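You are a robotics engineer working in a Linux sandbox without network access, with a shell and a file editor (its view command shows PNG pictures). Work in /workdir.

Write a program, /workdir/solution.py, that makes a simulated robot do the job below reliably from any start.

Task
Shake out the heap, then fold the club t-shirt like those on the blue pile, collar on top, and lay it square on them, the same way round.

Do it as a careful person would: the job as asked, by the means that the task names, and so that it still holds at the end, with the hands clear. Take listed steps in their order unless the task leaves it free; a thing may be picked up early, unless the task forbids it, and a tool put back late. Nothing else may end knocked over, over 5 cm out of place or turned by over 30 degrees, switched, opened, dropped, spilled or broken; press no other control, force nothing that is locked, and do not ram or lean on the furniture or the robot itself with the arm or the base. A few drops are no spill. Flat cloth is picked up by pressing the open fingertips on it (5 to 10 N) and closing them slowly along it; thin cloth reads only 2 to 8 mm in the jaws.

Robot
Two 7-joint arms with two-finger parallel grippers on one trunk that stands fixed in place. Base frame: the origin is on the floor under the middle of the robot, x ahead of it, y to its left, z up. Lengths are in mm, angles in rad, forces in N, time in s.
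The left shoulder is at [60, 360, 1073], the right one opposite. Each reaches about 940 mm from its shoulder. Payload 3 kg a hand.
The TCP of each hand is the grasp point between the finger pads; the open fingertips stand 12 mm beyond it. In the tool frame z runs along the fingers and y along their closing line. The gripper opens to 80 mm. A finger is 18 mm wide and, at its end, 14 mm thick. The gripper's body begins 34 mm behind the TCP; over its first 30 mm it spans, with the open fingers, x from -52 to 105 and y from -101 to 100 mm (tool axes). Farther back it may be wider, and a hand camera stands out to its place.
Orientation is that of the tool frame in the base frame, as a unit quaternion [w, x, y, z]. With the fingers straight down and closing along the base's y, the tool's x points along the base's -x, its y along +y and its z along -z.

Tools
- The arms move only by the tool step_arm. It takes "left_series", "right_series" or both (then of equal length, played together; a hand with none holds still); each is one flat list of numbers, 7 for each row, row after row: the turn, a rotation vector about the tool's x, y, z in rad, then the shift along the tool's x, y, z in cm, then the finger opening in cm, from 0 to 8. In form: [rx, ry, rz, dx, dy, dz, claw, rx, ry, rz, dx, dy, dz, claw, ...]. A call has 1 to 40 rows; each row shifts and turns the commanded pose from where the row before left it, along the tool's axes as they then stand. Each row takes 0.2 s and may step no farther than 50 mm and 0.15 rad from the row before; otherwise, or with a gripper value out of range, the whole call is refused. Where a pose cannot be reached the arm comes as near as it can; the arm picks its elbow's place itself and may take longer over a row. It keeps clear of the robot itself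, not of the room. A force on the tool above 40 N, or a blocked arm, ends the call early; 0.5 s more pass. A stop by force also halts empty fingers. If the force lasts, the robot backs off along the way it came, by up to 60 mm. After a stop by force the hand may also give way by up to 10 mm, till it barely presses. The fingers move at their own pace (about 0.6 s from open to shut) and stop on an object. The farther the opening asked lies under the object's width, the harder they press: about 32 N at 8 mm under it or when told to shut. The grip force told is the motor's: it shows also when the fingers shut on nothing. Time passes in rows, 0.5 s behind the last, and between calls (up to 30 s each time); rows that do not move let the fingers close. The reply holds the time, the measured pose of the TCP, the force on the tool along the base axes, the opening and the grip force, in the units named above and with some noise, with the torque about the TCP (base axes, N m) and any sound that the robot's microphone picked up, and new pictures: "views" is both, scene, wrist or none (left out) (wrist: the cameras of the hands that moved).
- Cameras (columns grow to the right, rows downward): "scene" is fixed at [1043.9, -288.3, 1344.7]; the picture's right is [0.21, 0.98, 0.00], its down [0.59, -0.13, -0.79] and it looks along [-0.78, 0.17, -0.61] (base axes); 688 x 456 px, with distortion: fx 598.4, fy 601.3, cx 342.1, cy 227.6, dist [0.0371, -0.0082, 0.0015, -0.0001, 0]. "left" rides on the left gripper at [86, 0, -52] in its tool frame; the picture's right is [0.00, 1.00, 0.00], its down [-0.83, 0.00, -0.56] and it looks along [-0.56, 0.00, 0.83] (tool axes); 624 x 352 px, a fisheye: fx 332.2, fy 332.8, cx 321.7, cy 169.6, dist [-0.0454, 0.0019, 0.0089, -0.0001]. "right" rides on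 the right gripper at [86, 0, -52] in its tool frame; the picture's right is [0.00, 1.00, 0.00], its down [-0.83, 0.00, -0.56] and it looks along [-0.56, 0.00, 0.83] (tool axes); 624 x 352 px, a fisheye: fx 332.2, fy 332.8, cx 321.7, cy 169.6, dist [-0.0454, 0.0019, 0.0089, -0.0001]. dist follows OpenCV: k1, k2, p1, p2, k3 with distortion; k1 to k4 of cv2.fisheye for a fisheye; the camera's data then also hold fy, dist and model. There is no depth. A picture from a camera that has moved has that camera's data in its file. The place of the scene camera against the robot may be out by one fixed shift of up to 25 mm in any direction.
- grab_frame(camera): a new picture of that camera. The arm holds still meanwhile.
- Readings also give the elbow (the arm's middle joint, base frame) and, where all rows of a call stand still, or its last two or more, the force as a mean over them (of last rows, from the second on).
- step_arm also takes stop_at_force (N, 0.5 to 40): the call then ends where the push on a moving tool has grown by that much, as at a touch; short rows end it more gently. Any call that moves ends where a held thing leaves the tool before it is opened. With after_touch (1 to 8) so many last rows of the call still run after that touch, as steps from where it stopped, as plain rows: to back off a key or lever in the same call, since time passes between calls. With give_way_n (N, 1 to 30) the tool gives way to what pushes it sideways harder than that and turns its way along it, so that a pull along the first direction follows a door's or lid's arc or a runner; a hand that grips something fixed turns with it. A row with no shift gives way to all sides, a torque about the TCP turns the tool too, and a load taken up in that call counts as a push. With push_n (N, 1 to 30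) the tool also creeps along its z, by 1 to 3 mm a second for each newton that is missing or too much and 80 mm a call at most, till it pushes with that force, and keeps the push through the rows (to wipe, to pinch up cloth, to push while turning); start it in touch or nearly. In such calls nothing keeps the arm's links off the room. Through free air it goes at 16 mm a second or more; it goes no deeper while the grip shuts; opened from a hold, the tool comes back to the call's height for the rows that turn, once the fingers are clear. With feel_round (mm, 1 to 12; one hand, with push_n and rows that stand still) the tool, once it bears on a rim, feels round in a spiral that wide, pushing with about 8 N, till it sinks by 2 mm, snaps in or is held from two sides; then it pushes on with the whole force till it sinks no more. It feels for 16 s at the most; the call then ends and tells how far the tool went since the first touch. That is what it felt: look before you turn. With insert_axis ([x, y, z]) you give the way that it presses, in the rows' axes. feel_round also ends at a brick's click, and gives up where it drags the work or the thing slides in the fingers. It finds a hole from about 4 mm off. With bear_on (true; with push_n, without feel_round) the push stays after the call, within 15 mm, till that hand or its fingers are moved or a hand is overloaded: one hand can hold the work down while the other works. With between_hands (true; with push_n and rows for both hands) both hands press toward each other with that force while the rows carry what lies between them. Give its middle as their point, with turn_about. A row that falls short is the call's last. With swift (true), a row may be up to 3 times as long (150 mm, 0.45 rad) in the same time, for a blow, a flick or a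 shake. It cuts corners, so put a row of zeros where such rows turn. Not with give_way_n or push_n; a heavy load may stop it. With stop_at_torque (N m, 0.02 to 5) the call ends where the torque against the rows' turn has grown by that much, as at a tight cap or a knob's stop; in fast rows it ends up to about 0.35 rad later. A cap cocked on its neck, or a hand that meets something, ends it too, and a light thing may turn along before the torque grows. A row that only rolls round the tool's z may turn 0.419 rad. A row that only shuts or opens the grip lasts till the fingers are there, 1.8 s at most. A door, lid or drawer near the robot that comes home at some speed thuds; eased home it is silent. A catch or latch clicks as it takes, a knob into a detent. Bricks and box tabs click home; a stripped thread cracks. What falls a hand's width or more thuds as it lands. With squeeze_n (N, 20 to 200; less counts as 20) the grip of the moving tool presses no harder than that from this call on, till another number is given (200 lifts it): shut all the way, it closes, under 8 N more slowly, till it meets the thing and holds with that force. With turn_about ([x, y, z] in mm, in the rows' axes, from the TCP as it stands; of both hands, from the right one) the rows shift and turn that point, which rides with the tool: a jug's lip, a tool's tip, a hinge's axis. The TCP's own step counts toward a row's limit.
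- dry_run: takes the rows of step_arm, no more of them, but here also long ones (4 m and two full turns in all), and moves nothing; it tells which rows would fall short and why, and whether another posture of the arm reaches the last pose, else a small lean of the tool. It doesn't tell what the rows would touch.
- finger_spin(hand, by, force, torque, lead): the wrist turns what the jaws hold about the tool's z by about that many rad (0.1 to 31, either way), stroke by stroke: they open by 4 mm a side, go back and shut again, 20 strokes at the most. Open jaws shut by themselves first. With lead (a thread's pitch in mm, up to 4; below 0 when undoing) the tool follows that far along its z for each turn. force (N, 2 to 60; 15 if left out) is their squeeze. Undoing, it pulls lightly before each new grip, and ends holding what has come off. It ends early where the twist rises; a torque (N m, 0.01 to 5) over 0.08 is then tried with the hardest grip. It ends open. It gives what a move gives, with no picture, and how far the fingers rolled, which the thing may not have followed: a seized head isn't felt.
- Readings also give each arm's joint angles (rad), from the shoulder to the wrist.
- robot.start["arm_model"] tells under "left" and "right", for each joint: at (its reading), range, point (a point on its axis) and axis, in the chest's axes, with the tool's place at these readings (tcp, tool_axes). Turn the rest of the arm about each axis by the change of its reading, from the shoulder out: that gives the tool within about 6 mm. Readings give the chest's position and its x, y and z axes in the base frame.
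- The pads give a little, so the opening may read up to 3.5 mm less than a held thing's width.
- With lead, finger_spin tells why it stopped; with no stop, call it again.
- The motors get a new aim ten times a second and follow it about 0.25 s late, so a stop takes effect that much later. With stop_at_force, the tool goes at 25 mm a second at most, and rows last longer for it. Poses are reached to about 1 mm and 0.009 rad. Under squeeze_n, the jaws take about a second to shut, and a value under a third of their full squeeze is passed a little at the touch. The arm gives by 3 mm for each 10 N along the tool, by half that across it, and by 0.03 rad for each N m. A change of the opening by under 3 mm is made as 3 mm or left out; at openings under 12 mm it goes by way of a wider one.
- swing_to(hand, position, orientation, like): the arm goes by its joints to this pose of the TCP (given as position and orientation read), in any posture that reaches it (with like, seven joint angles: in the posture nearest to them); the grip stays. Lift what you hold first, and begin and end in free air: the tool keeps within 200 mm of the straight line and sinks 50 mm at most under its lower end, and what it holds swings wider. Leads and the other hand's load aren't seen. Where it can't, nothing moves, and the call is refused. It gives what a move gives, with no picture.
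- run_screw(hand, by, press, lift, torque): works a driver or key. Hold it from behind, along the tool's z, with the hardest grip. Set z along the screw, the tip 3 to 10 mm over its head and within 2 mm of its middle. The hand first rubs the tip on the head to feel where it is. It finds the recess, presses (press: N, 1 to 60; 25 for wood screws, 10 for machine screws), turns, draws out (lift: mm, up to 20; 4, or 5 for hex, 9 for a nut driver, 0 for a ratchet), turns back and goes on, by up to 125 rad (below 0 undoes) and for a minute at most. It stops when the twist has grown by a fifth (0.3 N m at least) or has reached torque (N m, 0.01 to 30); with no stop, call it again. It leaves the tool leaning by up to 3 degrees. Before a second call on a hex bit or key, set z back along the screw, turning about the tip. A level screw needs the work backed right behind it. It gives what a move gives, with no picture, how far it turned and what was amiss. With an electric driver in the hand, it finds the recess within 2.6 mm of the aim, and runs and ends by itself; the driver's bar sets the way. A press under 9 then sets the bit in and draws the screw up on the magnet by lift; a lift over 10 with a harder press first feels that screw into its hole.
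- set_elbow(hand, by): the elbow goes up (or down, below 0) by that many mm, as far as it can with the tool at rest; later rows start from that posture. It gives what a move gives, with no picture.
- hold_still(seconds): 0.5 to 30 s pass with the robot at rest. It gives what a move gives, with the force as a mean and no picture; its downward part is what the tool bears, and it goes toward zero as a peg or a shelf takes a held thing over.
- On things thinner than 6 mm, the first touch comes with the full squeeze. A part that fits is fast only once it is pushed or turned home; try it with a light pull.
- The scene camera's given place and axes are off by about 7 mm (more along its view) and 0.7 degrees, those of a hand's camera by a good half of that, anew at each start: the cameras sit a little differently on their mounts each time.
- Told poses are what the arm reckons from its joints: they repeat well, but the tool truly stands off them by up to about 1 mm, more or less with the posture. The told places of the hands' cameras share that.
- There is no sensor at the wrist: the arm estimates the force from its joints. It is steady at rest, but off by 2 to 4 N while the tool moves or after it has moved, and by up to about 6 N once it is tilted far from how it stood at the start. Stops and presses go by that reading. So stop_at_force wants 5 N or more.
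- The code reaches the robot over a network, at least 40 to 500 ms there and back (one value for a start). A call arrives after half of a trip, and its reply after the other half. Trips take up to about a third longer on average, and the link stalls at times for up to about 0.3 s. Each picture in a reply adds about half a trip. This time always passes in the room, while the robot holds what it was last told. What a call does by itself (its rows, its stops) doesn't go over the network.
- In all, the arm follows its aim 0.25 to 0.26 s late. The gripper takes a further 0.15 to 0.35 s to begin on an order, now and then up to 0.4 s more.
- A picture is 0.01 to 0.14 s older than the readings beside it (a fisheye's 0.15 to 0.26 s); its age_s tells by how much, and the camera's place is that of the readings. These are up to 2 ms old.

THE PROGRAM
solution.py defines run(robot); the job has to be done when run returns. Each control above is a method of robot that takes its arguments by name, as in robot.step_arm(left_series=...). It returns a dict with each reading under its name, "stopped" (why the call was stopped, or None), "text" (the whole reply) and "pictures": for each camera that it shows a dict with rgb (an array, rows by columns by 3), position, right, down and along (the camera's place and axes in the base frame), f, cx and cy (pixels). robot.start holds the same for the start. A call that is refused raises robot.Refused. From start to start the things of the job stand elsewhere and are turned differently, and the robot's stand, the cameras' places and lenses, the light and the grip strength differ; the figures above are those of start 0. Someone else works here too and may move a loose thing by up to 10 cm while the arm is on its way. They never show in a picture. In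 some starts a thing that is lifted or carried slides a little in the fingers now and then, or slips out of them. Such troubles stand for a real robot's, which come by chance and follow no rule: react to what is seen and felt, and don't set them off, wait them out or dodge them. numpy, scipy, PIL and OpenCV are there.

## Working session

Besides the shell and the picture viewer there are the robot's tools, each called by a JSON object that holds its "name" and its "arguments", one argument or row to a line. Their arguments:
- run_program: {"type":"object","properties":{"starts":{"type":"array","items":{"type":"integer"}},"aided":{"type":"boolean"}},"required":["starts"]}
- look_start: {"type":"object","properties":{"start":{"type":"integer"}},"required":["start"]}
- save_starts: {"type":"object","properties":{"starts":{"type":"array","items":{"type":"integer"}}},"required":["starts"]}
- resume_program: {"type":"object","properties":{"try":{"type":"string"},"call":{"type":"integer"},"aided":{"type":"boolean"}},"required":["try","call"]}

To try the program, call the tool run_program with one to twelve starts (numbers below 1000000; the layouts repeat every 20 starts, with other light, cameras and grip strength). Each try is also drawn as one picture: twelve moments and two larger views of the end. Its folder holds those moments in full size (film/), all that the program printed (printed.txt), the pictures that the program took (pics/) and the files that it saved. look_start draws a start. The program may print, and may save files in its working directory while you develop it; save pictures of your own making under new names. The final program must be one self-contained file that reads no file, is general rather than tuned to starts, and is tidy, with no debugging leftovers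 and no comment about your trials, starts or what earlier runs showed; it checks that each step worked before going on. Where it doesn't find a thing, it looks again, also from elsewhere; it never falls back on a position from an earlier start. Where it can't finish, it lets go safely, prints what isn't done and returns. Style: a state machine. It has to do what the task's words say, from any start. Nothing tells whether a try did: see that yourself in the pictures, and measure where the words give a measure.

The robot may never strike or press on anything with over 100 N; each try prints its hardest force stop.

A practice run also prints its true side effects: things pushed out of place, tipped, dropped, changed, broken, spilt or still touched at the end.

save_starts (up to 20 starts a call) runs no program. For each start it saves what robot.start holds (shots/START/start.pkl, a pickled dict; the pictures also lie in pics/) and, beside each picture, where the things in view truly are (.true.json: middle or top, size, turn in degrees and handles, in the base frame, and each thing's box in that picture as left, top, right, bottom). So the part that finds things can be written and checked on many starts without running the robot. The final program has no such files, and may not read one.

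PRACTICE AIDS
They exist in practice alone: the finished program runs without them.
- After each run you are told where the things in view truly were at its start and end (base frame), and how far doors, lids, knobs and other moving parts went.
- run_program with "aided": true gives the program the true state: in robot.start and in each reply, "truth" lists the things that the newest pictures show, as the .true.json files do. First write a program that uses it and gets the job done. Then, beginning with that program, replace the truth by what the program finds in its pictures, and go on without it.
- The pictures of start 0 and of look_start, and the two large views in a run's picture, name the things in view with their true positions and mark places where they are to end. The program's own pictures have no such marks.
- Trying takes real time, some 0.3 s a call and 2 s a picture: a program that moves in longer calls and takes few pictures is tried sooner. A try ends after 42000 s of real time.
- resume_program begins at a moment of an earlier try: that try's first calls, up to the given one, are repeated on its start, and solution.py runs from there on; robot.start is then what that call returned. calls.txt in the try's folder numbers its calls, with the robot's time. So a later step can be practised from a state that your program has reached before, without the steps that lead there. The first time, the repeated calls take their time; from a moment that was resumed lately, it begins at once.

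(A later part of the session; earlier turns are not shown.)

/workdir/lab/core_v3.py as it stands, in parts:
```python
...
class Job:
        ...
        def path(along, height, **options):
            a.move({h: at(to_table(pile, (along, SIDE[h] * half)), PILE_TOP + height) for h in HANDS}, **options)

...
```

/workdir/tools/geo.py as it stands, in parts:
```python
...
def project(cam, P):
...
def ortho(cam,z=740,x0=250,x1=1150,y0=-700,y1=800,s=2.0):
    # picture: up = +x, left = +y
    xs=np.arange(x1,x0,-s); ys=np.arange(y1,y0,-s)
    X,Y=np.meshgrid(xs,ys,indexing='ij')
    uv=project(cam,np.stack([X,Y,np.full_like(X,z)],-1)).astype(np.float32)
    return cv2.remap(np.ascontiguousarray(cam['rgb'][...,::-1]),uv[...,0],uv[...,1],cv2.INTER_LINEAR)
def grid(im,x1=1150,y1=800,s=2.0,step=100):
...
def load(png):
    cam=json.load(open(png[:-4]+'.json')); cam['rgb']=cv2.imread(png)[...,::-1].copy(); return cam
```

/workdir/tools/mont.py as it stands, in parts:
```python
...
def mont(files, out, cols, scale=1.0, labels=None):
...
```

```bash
        The held side is folded in, unless the shirt has yet to lie open."""
        a, sleeve_hand = self.arms, OTHER[hem_hand]
        held = {h: np.abs(to_local(pose, corners[h][0])) for h in HANDS}
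        width = {hem_hand: np.clip(held[hem_hand][1], 145, 168), sleeve_hand: np.clip(held[sleeve_hand][1], 190, 250)}
        lead = width[sleeve_hand] - width[hem_hand]
        span = np.sqrt(max(norm(corners['left'][0] - corners['right'][0]) ** 2 - lead ** 2, 280 ** 2))
        hem_y = 140 if hem_hand == 'left' else -305
        ys = {hem_hand: hem_y, sleeve_hand: hem_y - SIDE[hem_hand] * span}
        self.pinch_corners(corners, wrap(90 - heading(corners['left'][0] - corners['right'][0])))
        a.move({h: at(a.pos(h), TABLE + 130) for h in HANDS})
        self.swing_pair(V(660, sum(ys.values()) / 2, TABLE + 480), 90, span)
        a.move({h: (700, ys[h], TABLE + 490 + width[h] - width[hem_hand]) for h in HANDS})
        self.shake(HANDS)
        if self.opened or face_up:
            flaps = {h: width[h] - (HEM_FOLD if h == hem_hand else FOLD) - 8 for h in HANDS}
            self.lay_down({h: V(NEAR_FOLD_X - flaps[h], ys[h]) for h in HANDS}, 460)
            self.fold_over({h: V(NEAR_FOLD_X + flaps[h], ys[h]) for h in HANDS})
        else:
            self.lay_down({h: V(450 + width[sleeve_hand] - width[h], ys[h]) for h in HANDS}, 460)
            self.let_go(HANDS)

    def fold_far_side(self):
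        pose, side = self.shirt_pose, self.open_side
        corners = dict(zip(HANDS, self.shirt.side_corners(pose, side)[::side]))
        if any(stretch(h, corners[h][0]) > PINCH_REACH + 15 for h in HANDS):
            self.seen = True
            return self.hang_from_tip
        self.pinch_corners(corners)
        ends = {}
        for h in HANDS:
            u, v = to_local(pose, corners[h][0])
            ends[h] = to_table(pose, (u, side * (2 * np.interp(u, (0, 232), (HEM_FOLD, FOLD)) - abs(v) + 8)))
        self.fold_over(ends)
        return self.fold_hem

    def lies_folded(self, half, z):
        """Looks whether the shirt has the outline that it should have after a fold."""
        shirt = self.see_shirt(z=z)
        score, self.shirt_pose = shirt.match(half, half, self.shirt_pose[2] + V(-8, 0, 8))
        local = to_local(self.shirt_pose, shirt.points)
        beyond = np.r_[local.max(0) - (NECK[0], FOLD), (half[0, 0], -FOLD) - local.min(0)]
        self.errors = [score, *beyond]
        self.seen = True
        return score > 0.82 and beyond.max() < 22

    def fold_hem(self):
        """Folds the hem up to the shoulders."""
        if not self.lies_folded(FOLDED_HALF, TABLE + 7):
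            return self.hang_from_tip
        pose, inset = self.shirt_pose, 16
        places = dict(zip(HANDS, self.shirt.end_places(pose, -1, HEM_FOLD - 16)))
        self.pinch_end(places, towards(pose[2]), inset, 5, 44)
        ends = {}
        for h, p in places.items():
            u, v = to_local(pose, p)
            ends[h] = to_table(pose, (2 * PACKET_HALF[0, 0] + 12 - (u + inset), v))
        self.fold_over(ends, 40)
        return self.bring_pile

    def bring_pile(self):
        """Slides the board to where both hands reach over the pile."""
        if not self.lies_folded(PACKET_HALF, TABLE + 12):
            return self.hang_from_tip
        collar_left = towards(self.shirt_pose[2])[1] > 0
        goal = placing_pose(self.home, self.shirt.points[:, 1].max() + (70 if collar_left else 40))
        self.see_pile()
        self.slide_pile(goal, (20, 18, 8), goal[1] - 20)
        return self.lay_on_pile

    def lay_on_pile(self):
        """Lifts the packet by its collar end and lays it on the pile, fold first and face up."""
        a, pose, half, inset = self.arms, self.shirt_pose, FOLD - 19, 22
        board = paint(to_table(self.board, rectangle(BOARD_SIZE)))
        pile = PlanView(self.pile_cameras, PILE_TOP - 4).blue & board
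        self.pile = pile = fit_outline(rectangle(FOLDED_SIZE), pile, [self.board[2]])
        inward = -towards(pose[2])
        hands = HANDS if inward[1] > 0 else HANDS[::-1]
        self.pinch_end(dict(zip(hands, self.shirt.end_places(pose, 1, half))), inward, inset, 12, 60)
        held = np.mean([to_local(pose, a.pos(h)[:2])[0] for h in HANDS])
        length, end = held - PACKET_HALF[0, 0], FOLDED_SIZE[0] / 2 - (NECK[0] - held)
        a.shift(HANDS, at(inward * 0.45 * length, 0.55 * length), step=30)
        a.shift(HANDS, at(inward * 0.3 * length, 0.45 * length + 70), step=30)
        self.swing_pair(at(to_table(pile, (end - length, 0)), PILE_TOP + length + 55), pile[2] + 90, 2 * half)
        a.wait(HANDS, 3)
        for back, height in ((length + 5, length + 15), (0.42 * length, 0.6 * length + 15), (0, 36)):
            a.move({h: at(to_table(pile, (end - back, SIDE[h] * half)), PILE_TOP + height) for h in HANDS}, step=22)
        self.carry(HANDS)
        self.let_go(HANDS, 30.)
        self.placed = True
        return self.check_result

    def check_result(self):
        self.see_pile()
        return self.return_pile

    def return_pile(self):
        self.slide_pile(self.home, (22, 22, 12), self.home[1] - 60)
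        return None

    def recover(self):
        """Lays down what is still held, over the table, and begins again from how it lies."""
        a = self.arms
        held = [h for h in HANDS if a.holds(h)]
        for h in held:
            if a.pos(h)[2] > TABLE + 120:
                a.shift(held, V(600 - a.pos(h)[0], 0, TABLE + 100 - a.pos(h)[2]), step=35)
        self.let_go(HANDS)
        a.play()
        return self.spread

    def run(self, state=None):
        state = state or self.find_pile
        self.seen = False
        while state:
            try:
                if self.arms.reply['t'] > 1000 and state != self.return_pile:
                    raise Stuck('the shirt could not be folded in time')
                following = state()
                self.seen &= following == self.hang_from_tip
                state = following
            except Lost as trouble:
                print('Trying again:', trouble)
                self.seen, state = False, self.recover
            except Stuck as trouble:
                print('Not done:', trouble)
                state = None


def run(robot):
    Job(robot).run()
E
cat > tools/tail.py <<'E'


# ================================================================ practice only
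import sys as _sys, time as _time
_T0 = _time.time(); _LIMIT = 420
_play = Arms.play
_REAL = True
def _noisy_play(self, views=None, **options):
    want = {h: self.pose[h][0] for h in HANDS if self.rows[h]}; n = max(map(len, self.rows.values())); t = self.reply['t']
    real = not hasattr(self.robot, 'pile_boxes')
    ok = _play(self, views or ('both' if real else None), **options); L = self.reply
    f = _sys._getframe(1); name = f.f_code.co_name if f.f_code.co_name != 'carry' else f.f_back.f_code.co_name
    _noisy_play.calls += (n + 39) // 40
    if n: print(f" #{_noisy_play.calls} {name[:9]} n{n} {L['t']:.0f}+{L['t'] - t - n * .2:.1f}", *[f"{h[0]}{np.round(L[h + '_position']).astype(int).tolist()}e{norm(V(*L[h + '_position']) - want[h]):.0f} g{L[h + '_finger_gap']:.1f}".replace(', ', ',') for h in want], (L['stopped'] or '')[8:70],
                *[l[:170] for l in L['text'].split('\n') if 'out of reach' in l])
    if L['t'] > _LIMIT + _noisy_play.t0: raise SystemError('practice limit')
    return ok
_noisy_play.calls = 0; _noisy_play.t0 = 0
Arms.play = _noisy_play
def _trace(cls, name):
    f = getattr(cls, name)
    def g(self, *a, **k):
        r = f(self, *a, **k); L = self.arms.reply if cls is Job else None
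        if name == 'identify': print('  fit', round(r[0], 2), np.round(r[1]), r[2], 'up' if self.face_up else 'down', 'share', round(self.share, 2))
        elif name == 'lies_ready': print('  ready', r, np.round(self.errors))
        elif name == 'lies_folded': print('  folded', r, np.round(self.errors, 2), np.round(self.shirt_pose))
        elif name == 'see_pile': print('  board', np.round(self.board), [(t['centre'][:2], round(t['yaw'] + 90)) for t in L.get('truth') or [] if t['name'] == 'shirt board'])
        elif name == 'see_shirt':
            for t in L.get('truth') or []:
                if t['name'] == 'club t-shirt' and 'own_corners' in t: print('  own', str(np.array(t['own_corners'] + [t['neck']], int).tolist()).replace(' ', ''), t.get('lies_open'))
        else: print('==', name, '->', r and r.__name__, f'r{_time.time() - _T0:.0f}')
        return r
    g.__name__ = name; setattr(cls, name, g)
_trace(Shirt, 'identify')
for _n in 'lies_ready lies_folded see_pile see_shirt clear_table shake_out hang_from_tip stretch_ends take_neighbour spread fold_far_side fold_hem bring_pile lay_on_pile check_result return_pile'.split(): _trace(Job, _n)
E
python3 - <<'E'
import re
s=open('/workdir/sim/kin.py').read()
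s=s.replace("a,b=ARMS['left'].balls(ql),ARMS['right'].balls(qr); return (np.linalg.norm(a[:,None,:3]-b[None,:,:3],axis=2)-a[:,3,None]-b[:,3]).min()",
"a,b=ARMS['left'].balls(ql),ARMS['right'].balls(qr); w=[p-200*R[:,2] for p,R,_,_ in(ARMS['left'].fk(ql),ARMS['right'].fk(qr))]\n    return min((np.linalg.norm(a[:,None,:3]-b[None,:,:3],axis=2)-a[:,3,None]-b[:,3]).min(),np.linalg.norm(w[0]-w[1])-220)")
open('/workdir/sim/kin.py','w').write(s)
s=open('/workdir/sim/run.py').read()
s=s.replace("r=Fake(st,seed,out,**CL)","CL['c']=(13.,16.,19.)[seed%3]; CL['h']=17.; r=Fake(st,seed,out,**CL)")
open('/workdir/sim/run.py','w').write(s)
E
python3 -c "
import sys; sys.path.insert(0,'/workdir'); from core import *
print(area(paint(to_table(V(500,0,0),outline(OPEN_HALF,OPEN_HALF)))))"
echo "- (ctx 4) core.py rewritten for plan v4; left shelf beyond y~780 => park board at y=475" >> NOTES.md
tools/build.sh; time tools/two.sh dev.py 18 1 11 2; cat f1.txt | cut -c1-170
```

```text
176644.0
 #1 look n8 2+0.8 l[549,150,1213]e1 g80.0 r[510,-190,1212]e1 g80.0 
  board [648. 226.  13.] [([646.0, 224.0], 13)]
 #2 push n33 11+1.6 l[600,318,930]e0 g80.0 r[400,-370,1120]e0 g80.0 
 #3 look n13 14+1.0 l[535,476,1213]e1 g80.0 r[509,-190,1212]e0 g80.0 
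  board [625. 470.  -3.] [([624.0, 468.0], -3)]
== clear_table -> shake_out r4
 #4 look n10 18+1.5 l[549,70,1213]e1 g80.0 r[550,-190,1213]e0 g80.0 
  own [[706,-313,761],[547,-300,745],[715,-106,741],[676,-194,761],[607,-197,820]] None
 #5 shake_out n13 22+2.2 l[400,370,1120]e1 g80.0 r[642,-214,871]e1 g0.0 
== shake_out -> shake_out r9
 #6 look n9 25+1.0 l[550,69,1213]e1 g80.0 r[550,-190,1212]e0 g80.0 
  own [[705,-313,761],[549,-300,745],[714,-104,741],[677,-197,761],[618,-204,818]] None
 #7 shake_out n13 30+2.1 l[399,370,1121]e1 g80.0 r[642,-214,830]e1 g4.5 
 #8 shake_out n12 34+1.1 r[631,60,1240]e1 g4.5 
 #9 shake n9 36+1.0 r[630,60,1239]e1 g4.5 
== shake_out -> hang_from_tip r24
 #10 look n33 45+1.7 l[549,70,1214]e1 g80.0 r[550,-190,1212]e1 g80.0 
  own [[657,-72,741],[558,-6,741],[617,-131,748],[689,-234,741],[594,-289,793]] None
 #11 pinch n22 52+3.0 l[563,-31,775]e1 g2.0 r[400,-370,1120]e1 g80.0 
 #12 hang_from n14 56+1.0 l[630,-60,1371]e1 g2.0 
 #13 shake n9 59+1.0 l[629,-60,1370]e1 g2.0 
 #14 hang_from n26 65+1.1 l[550,320,810]e1 g2.0 
== hang_from_tip -> stretch_ends r55
 #15 look n8 68+1.0 r[550,-129,1212]e1 g80.0 
  own [[598,74,741],[547,345,799],[407,23,709],[730,-151,741],[606,-56,749]] None
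 #16 pinch n18 73+2.2 l[549,320,810]e1 g2.0 r[677,-125,774]e0 g2.5 
 #17 swing_pai n9 76+1.1 l[639,171,1160]e1 g2.0 r[640,-271,1159]e1 g2.5 
 #18 stretch_o n6 80+2.3 l[640,230,1161]e20 g2.0 r[640,-330,1160]e20 g2.5 in row 5 (left hand): the force on the tool changed by as much
 #19 shake n10 83+1.0 l[640,220,1160]e1 g2.0 r[640,-320,1160]e0 g2.5 
 #20 stretch_e n23 89+1.7 l[445,219,772]e1 g2.0 r[445,-320,862]e0 g40.0 
== stretch_ends -> take_neighbour r88
 #21 look n14 93+1.0 r[550,-110,1212]e1 g80.0 
  own [[564,-77,764],[451,239,753],[725,58,744],[418,-277,625],[593,-199,745]] None
 #22 pinch n16 98+2.2 l[445,220,771]e1 g2.0 r[698,46,774]e0 g2.0 
 #23 swing_pai n14 102+1.0 l[640,94,1300]e0 g2.0 r[641,-194,1300]e1 g2.0 
 #24 stretch_o n9 106+2.3 l[640,165,1300]e55 g2.0 r[640,-266,1300]e54 g2.0 in row 6 (left hand): the force on the tool changed by as much
 #25 shake n10 109+1.0 l[640,155,1300]e0 g2.0 r[640,-255,1300]e0 g2.0 
== take_neighbour -> spread r115
 #27 look n53 122+2.7 l[550,69,1212]e2 g80.0 r[550,-190,1213]e1 g80.0 
  own [[738,205,741],[442,103,773],[393,-198,729],[902,-121,741],[659,-278,743]] None
  fit 0.88 [581. 185. 279.] 0 up share 0.88
 #28 pinch n15 128+2.5 l[464,95,771]e11 g7.4 r[448,-203,774]e0 g2.8 
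 #29 swing_pai n12 131+1.0 l[651,143,1223]e10 g7.4 r[660,-158,1220]e0 g2.8 
 #30 shake n11 134+1.0 l[700,140,1232]e2 g7.4 r[700,-158,1275]e0 g2.8 
 #31 fold_over n36 143+1.2 l[503,136,770]e10 g7.4 r[530,-158,772]e1 g2.8 
== spread -> spread r149
 #32 look n12 147+1.5 l[540,73,1214]e10 g80.0 r[550,-189,1213]e1 g80.0 
  own [[715,231,741],[461,108,746],[493,-161,787],[844,-106,741],[589,-246,741]] None
  fit 0.86 [537. 216. -84.] 1 up share 0.66
 #33 pinch n17 153+2.4 l[704,210,776]e10 g2.8 r[812,-102,776]e1 g2.8 
 #34 swing_pai n10 156+1.0 l[651,143,1220]e9 g2.8 r[661,-185,1220]e1 g2.8 
 #35 shake n12 159+1.1 l[700,140,1230]e1 g2.8 r[700,-185,1313]e1 g2.8 
 #37 fold_over n41 169+2.1 l[515,137,769]e10 g2.8 r[580,-185,772]e1 g2.8 
== spread -> spread r176
 #38 look n12 173+1.5 l[541,73,1213]e9 g80.0 r[549,-190,1213]e1 g80.0 
  own [[537,165,749],[692,117,752],[801,-155,741],[611,-187,745],[551,-286,742]] None
  fit 0.85 [526. 180. -87.] 1 down share 0.65
  ready False [29. 49.  7. 28. 30.]
 #39 pinch n16 179+2.5 l[688,119,776]e10 g3.4 r[774,-157,774]e1 g3.7 
 #40 swing_pai n10 182+1.0 l[651,143,1220]e9 g3.4 r[660,-143,1220]e0 g3.7 
 #41 shake n12 185+1.0 l[700,140,1231]e1 g3.4 r[700,-143,1311]e1 g3.7 
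 #43 fold_over n41 196+2.1 l[509,137,769]e10 g3.4 r[571,-143,773]e1 g3.7 
== spread -> spread r200
 #44 look n12 200+1.6 l[540,73,1213]e10 g80.0 r[550,-189,1212]e1 g80.0 
  own [[693,228,741],[511,138,757],[597,-129,745],[778,-74,743],[553,-239,745]] None
  fit 0.87 [535. 219. -87.] 1 up share 0.67
 #45 pinch n16 205+2.4 l[682,208,776]e10 g2.8 r[754,-93,774]e0 g2.5 
 #46 swing_pai n10 208+1.0 l[651,143,1220]e9 g2.8 r[660,-169,1220]e0 g2.5 
 #47 shake n11 212+1.0 l[699,140,1231]e1 g2.8 r[699,-169,1286]e1 g2.5 
 #48 fold_over n38 220+1.2 l[503,136,769]e10 g2.8 r[540,-169,772]e1 g2.5 
== spread -> spread r225
 #49 look n12 224+1.5 l[541,74,1214]e10 g80.0 r[550,-190,1213]e1 g80.0 
  own [[453,172,761],[710,101,752],[804,-149,741],[553,-131,746],[561,-287,741]] None
  fit 0.93 [522. 176. -86.] 1 down share 0.74
  ready False [19. 36. 13.  5.  3.]
 #50 pinch n16 230+2.4 l[697,124,776]e10 g2.2 r[782,-149,774]e0 g3.7 
 #51 swing_pai n10 233+1.1 l[652,144,1218]e10 g2.2 r[660,-143,1220]e1 g3.7 
 #52 shake n12 236+1.0 l[700,140,1232]e2 g2.2 r[700,-143,1302]e1 g3.7 
 #53 fold_over n40 245+1.1 l[522,137,770]e10 g2.2 r[575,-144,772]e0 g3.7 
== spread -> spread r249
 #54 look n12 249+1.6 l[540,72,1213]e9 g80.0 r[550,-190,1213]e1 g80.0 
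  own [[687,198,741],[506,128,765],[578,-110,804],[786,-158,741],[526,-167,741]] None
  fit 0.78 [513. 190. -87.] 1 up share 0.6
 #55 pinch n16 255+2.4 l[686,179,776]e9 g2.5 r[758,-147,774]e1 g3.1 
 #56 swing_pai n10 258+1.0 l[651,143,1220]e9 g2.5 r[660,-192,1221]e1 g3.1 
 #57 shake n12 262+1.1 l[700,140,1231]e1 g2.5 r[700,-192,1293]e1 g3.1 
 #58 fold_over n40 271+1.1 l[522,137,770]e10 g2.5 r[567,-192,772]e0 g3.1 
== spread -> spread r276
 #59 look n12 274+1.5 l[541,73,1214]e9 g80.0 r[549,-189,1213]e1 g80.0 
  own [[525,167,747],[662,142,741],[804,-129,741],[596,-189,745],[566,-276,741]] None
  fit 0.86 [504. 186. -83.] 1 down share 0.66
  ready False [35. 47.  9. 25. 33.]
 #60 pinch n16 280+2.5 l[655,140,775]e9 g7.4 r[780,-131,774]e0 g3.7 
 #61 swing_pai n10 283+1.0 l[652,143,1220]e8 g7.4 r[660,-151,1220]e0 g3.7 
 #62 shake n12 287+1.0 l[699,140,1231]e1 g7.4 r[700,-150,1318]e1 g3.7 
 #64 fold_over n42 297+2.1 l[502,137,769]e9 g7.4 r[573,-150,772]e0 g3.7 
== spread -> spread r303
 #65 look n12 301+1.6 l[541,73,1214]e9 g80.0 r[550,-190,1212]e1 g80.0 
  own [[661,226,741],[504,134,758],[612,-110,745],[732,-66,741],[539,-206,743]] None
  fit 0.79 [513. 207. -81.] 1 up share 0.61
 #66 pinch n15 306+2.4 l[663,208,775]e10 g2.0 r[709,-135,774]e1 g4.0 
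 #67 swing_pai n10 310+1.0 l[651,143,1220]e10 g2.0 r[660,-208,1220]e0 g4.0 
 #68 shake n11 313+1.0 l[699,140,1231]e2 g2.0 r[701,-208,1275]e1 g4.0 
 #69 fold_over n37 321+1.2 l[504,137,769]e10 g2.0 r[530,-208,772]e1 g4.0 
== spread -> spread r324
 #70 look n12 325+1.5 l[540,73,1214]e10 g80.0 r[550,-190,1213]e1 g80.0 
  own [[491,159,745],[701,71,771],[764,-202,741],[548,-191,745],[506,-309,745]] None
  fit 0.84 [539. 157. -95.] 1 down share 0.65
  ready False [26. 49. 31. 43. 28.]
 #71 pinch n16 331+2.4 l[699,77,777]e10 g2.5 r[737,-203,774]e1 g3.7 
 #72 swing_pai n10 334+1.1 l[651,143,1218]e10 g2.5 r[660,-139,1219]e1 g3.7 
 #73 shake n12 337+1.0 l[700,140,1231]e1 g2.5 r[701,-140,1298]e1 g3.7 
 #75 fold_over n41 348+2.1 l[515,137,770]e10 g2.5 r[566,-139,772]e1 g3.7 
== spread -> spread r349
 #76 look n12 352+1.6 l[541,73,1213]e9 g80.0 r[550,-190,1213]e1 g80.0 
  own [[693,217,741],[530,155,759],[603,-147,745],[785,-105,743],[537,-248,742]] None
  fit 0.85 [513. 218. -87.] 1 up share 0.66
 #77 pinch n16 357+2.4 l[681,198,776]e10 g3.1 r[765,-103,774]e1 g3.4 
 #78 swing_pai n10 360+1.0 l[651,143,1220]e10 g3.1 r[660,-168,1220]e1 g3.4 
 #79 shake n12 364+1.0 l[700,140,1231]e1 g3.1 r[700,-169,1308]e1 g3.4 
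 #81 fold_over n41 374+2.2 l[516,137,769]e9 g3.1 r[578,-168,772]e1 g3.4 
== spread -> spread r376
 #82 look n12 378+1.5 l[541,74,1214]e9 g80.0 r[550,-191,1213]e1 g80.0 
  own [[526,170,747],[680,138,786],[809,-161,741],[603,-179,745],[548,-283,742]] None
  fit 0.88 [528. 183. -88.] 1 down share 0.68
  ready False [23. 33.  7. 23. 23.]
 #83 pinch n21 384+2.4 l[686,135,776]e9 g4.6 r[778,-154,774]e0 g3.1 
 #84 swing_pai n10 388+1.1 l[652,142,1220]e9 g4.6 r[660,-154,1220]e1 g3.1 
 #85 shake n12 391+1.0 l[699,140,1230]e1 g4.6 r[701,-154,1322]e1 g3.1 
 #87 fold_over n42 402+2.1 l[506,137,769]e10 g4.6 r[579,-154,772]e1 g3.1 
== spread -> spread r404
 #88 look n21 407+1.6 l[541,73,1214]e9 g80.0 r[550,-190,1213]e1 g80.0 
  own [[672,203,761],[514,156,779],[608,-152,754],[804,-138,741],[541,-256,741]] None
  fit 0.86 [516. 202. -87.] 1 down share 0.66
  ready False [10.  7. 15. 32. 32.]
 #89 pinch n16 413+2.4 l[674,184,775]e9 g3.1 r[774,-131,774]e1 g3.1 
 #90 swing_pai n10 416+1.0 l[652,143,1221]e8 g3.1 r[660,-184,1220]e0 g3.1 
 #91 shake n12 419+1.1 l[699,140,1230]e1 g3.1 r[701,-184,1322]e1 g3.1 
 #93 fold_over n43 430+2.1 l[508,137,769]e10 g3.1 r[581,-184,772]e1 g3.1 
real 435 {'t': 430, 'awake': 336, 'lo': [-39.0, -657.0], 'hi': [91.0, -412.0], 'z': [-54.0, 5.0], 'neck': [-49.0, -763.0], 'board': [-22.0, 244.0, -16.0]}
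Traceback (most recent call last):
  File "/workdir/sim/run.py", line 9, in <module>
    try: load(sys.argv[1]).run(r)
         ~~~~~~~~~~~~~~~~~~~~~^^^
  File "/workdir/dev.py", line 931, in run
    Job(robot).run()
    ~~~~~~~~~~~~~~^^
  File "/workdir/dev.py", line 919, in run
    following = state()
  File "/workdir/dev.py", line 954, in g
    r = f(self, *a, **k); L = self.arms.reply if cls is Job else None
  File "/workdir/dev.py", line 773, in spread
    self.lay_by_side(pose, *hold)
    ~~~~~~~~~~~~~~~~^^^^^^^^^^^^^
  File "/workdir/dev.py", line 818, in lay_by_side
    self.fold_over({h: V(NEAR_FOLD_X + flaps[h], ys[h]) for h in HANDS})
    ~~~~~~~~~~~~~~^^^^^^^^^^^^^^^^^^^^^^^^^^^^^^^^^^^^^^^^^^^^^^^^^^^^^^
  File "/workdir/dev.py", line 671, in fold_over
    self.carry(HANDS)
    ~~~~~~~~~~^^^^^^^
  File "/workdir/dev.py", line 573, in carry
    ran = self.arms.play(**options)
  File "/workdir/dev.py", line 947, in _noisy_play
    if L['t'] > _LIMIT + _noisy_play.t0: raise SystemError('practice limit')
                                         ^^^^^^^^^^^^^^^^^^^^^^^^^^^^^^^^^^^
SystemError: practice limit
real	7m25.019s
user	9m40.033s
sys	0m3.434s
```

```bash
cd /workdir; cat > tools/tops.py <<'E'
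import sys,glob,os; sys.path.insert(0,'/workdir/tools')
from geo import *; from mont import mont
def tops(run,s=2.0,x0=370,x1=1000,y0=-420,y1=340,z=743):
    out=[]; d=run+'/pics' if os.path.isdir(run+'/pics') else run
    for n in sorted({os.path.basename(f)[:3] for f in glob.glob(d+'/???_*.png')}):
        C=[load(f) for f in (f'{d}/{n}_left.png',f'{d}/{n}_right.png') if os.path.exists(f)]
        C=[c for c in C if abs(c['position'][2]-1280)<12 and abs(c['along'][2]+.92)<.02 and c['position'][1]<100]
        if not C: continue
        X,Y=np.meshgrid(np.arange(x1,x0,-s),np.arange(y1,y0,-s),indexing='ij'); acc=0; W=1e-9
        for c in C:
            uv=project(c,np.stack([X,Y,np.full_like(X,z)],-1)); u,v=uv[...,0],uv[...,1]; a=np.abs(u-c['cx'])
            w=((u>1)&(u<622)&(v>1)&(v<350))*np.where((v>228)&(a>80)&(a<160+.9*(v-228)),1e-4,1)*np.exp(-a/25)*1e6
            acc=acc+ortho(c,z,x0,x1,y0,y1,s)*w[...,None]; W=W+w
        out.append((n,grid((acc/W[...,None]).astype(np.uint8),x1,y1,s)))
    return out
if __name__=='__main__':
    A=[a for a in sys.argv[1:] if '=' not in a]; K=dict(a.split('=') for a in sys.argv[1:] if '=' in a)
    T=[(r[-7:]+' '+t[0],t[1]) for r in A for t in tops(r,float(K.get('s',2.5))) if int(K.get('a',0))<=int(t[0])<=int(K.get('b',999))]
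    mont([t[1] for t in T],'/workdir/view/a.png',int(K.get('c',5)),1,[t[0] for t in T])
E
python3 tools/tops.py fruns/18_1 fruns/11_2 a=8; grep -v '^ #' f2.txt | cut -c1-150 | head -50
```

```text
  board [645. 213.  -9.] [([654.0, 214.0], -9)]
  board [633. 347.  18.] [([641.0, 349.0], 18)]
  board [612. 462.   3.] [([621.0, 463.0], 2)]
== clear_table -> shake_out r5
  own [[607,-178,741],[648,-279,741],[795,-169,741],[626,-233,741],[689,-221,751]] None
== shake_out -> hang_from_tip r15
  own [[562,27,741],[660,-75,768],[580,-125,765],[434,17,741],[614,-80,763]] None
== hang_from_tip -> stretch_ends r41
  own [[539,285,779],[602,127,761],[572,-96,748],[633,63,764],[575,52,741]] None
== stretch_ends -> take_neighbour r69
  own [[479,165,754],[523,-24,768],[425,-173,531],[563,-7,768],[465,-163,760]] None
Trying again: the cloth is not in the fingers
   !! short left call 25 t=99.5 row 1 by 10 mm 0.03 rad at [ 604.    5. 1212.] q [ 0.44  0.8   0.31  0.5  -0.11  2.17  0.64]
  own [[344,153,53],[325,115,4],[525,255,3],[399,196,7],[426,54,13]] None
  fit 0.09 [788. 824. 182.] 0 down share 0.05
== spread -> hang_from_tip r83
   !! hand body hits left t=106.8 [729. 654. 761.]
Trying again: the cloth is not in the fingers
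   !! short left call 29 t=115.6 row 1 by 11 mm 0.03 rad at [ 604.    5. 1212.] q [ 0.47  0.79  0.22  0.5  -0.04  2.16  0.62]
  own [[344,153,53],[325,115,4],[525,255,3],[399,196,7],[426,54,13]] None
  fit 0.08 [584. 655.  83.] 0 down share 0.05
== spread -> hang_from_tip r86
Trying again: the cloth is not in the fingers
   !! short left call 33 t=131.6 row 1 by 9 mm 0.02 rad at [ 605.    5. 1212.] q [ 0.47  0.79  0.22  0.5  -0.05  2.16  0.62]
  own [[344,153,53],[325,115,4],[525,255,3],[399,196,7],[426,54,13]] None
  fit 0.13 [607. 637.  92.] 0 down share 0.05
== spread -> hang_from_tip r88
Trying again: the cloth is not in the fingers
   !! short left call 37 t=147.7 row 1 by 12 mm 0.03 rad at [ 605.    5. 1212.] q [ 0.47  0.79  0.23  0.5  -0.05  2.16  0.62]
  own [[344,153,53],[325,115,4],[525,255,3],[399,196,7],[426,54,13]] None
  fit 0.08 [584. 655.  83.] 0 down share 0.05
== spread -> hang_from_tip r91
Trying again: the cloth is not in the fingers
   !! short left call 41 t=163.8 row 1 by 13 mm 0.03 rad at [ 604.    5. 1213.] q [ 0.47  0.79  0.22  0.5  -0.04  2.17  0.62]
  own [[344,153,53],[325,115,4],[525,255,3],[399,196,7],[426,54,13]] None
  fit 0.08 [584. 655.  83.] 0 down share 0.05
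== spread -> hang_from_tip r93
Trying again: the cloth is not in the fingers
   !! short left call 45 t=179.9 row 1 by 11 mm 0.03 rad at [ 604.    5. 1213.] q [ 0.47  0.79  0.23  0.5  -0.05  2.16  0.62]
  own [[344,153,53],[325,115,4],[525,255,3],[399,196,7],[426,54,13]] None
  fit 0.13 [591. 636.  92.] 0 down share 0.05
== spread -> hang_from_tip r96
Trying again: the cloth is not in the fingers
   !! short left call 49 t=195.9 row 1 by 11 mm 0.03 rad at [ 605.    5. 1212.] q [ 0.47  0.79  0.22  0.5  -0.04  2.16  0.62]
  own [[344,153,53],[325,115,4],[525,255,3],[399,196,7],[426,54,13]] None
  fit 0.07 [364. 774.  17.] -1 down share 0.05
== spread -> hang_from_tip r98
Trying again: the cloth is not in the fingers
   !! short left call 53 t=212.0 row 1 by 20 mm 0.05 rad at [ 605.    5. 1213.] q [ 0.48  0.8   0.21  0.5  -0.04  2.18  0.62]
  own [[344,153,53],[325,115,4],[525,255,3],[399,196,7],[426,54,13]] None
```

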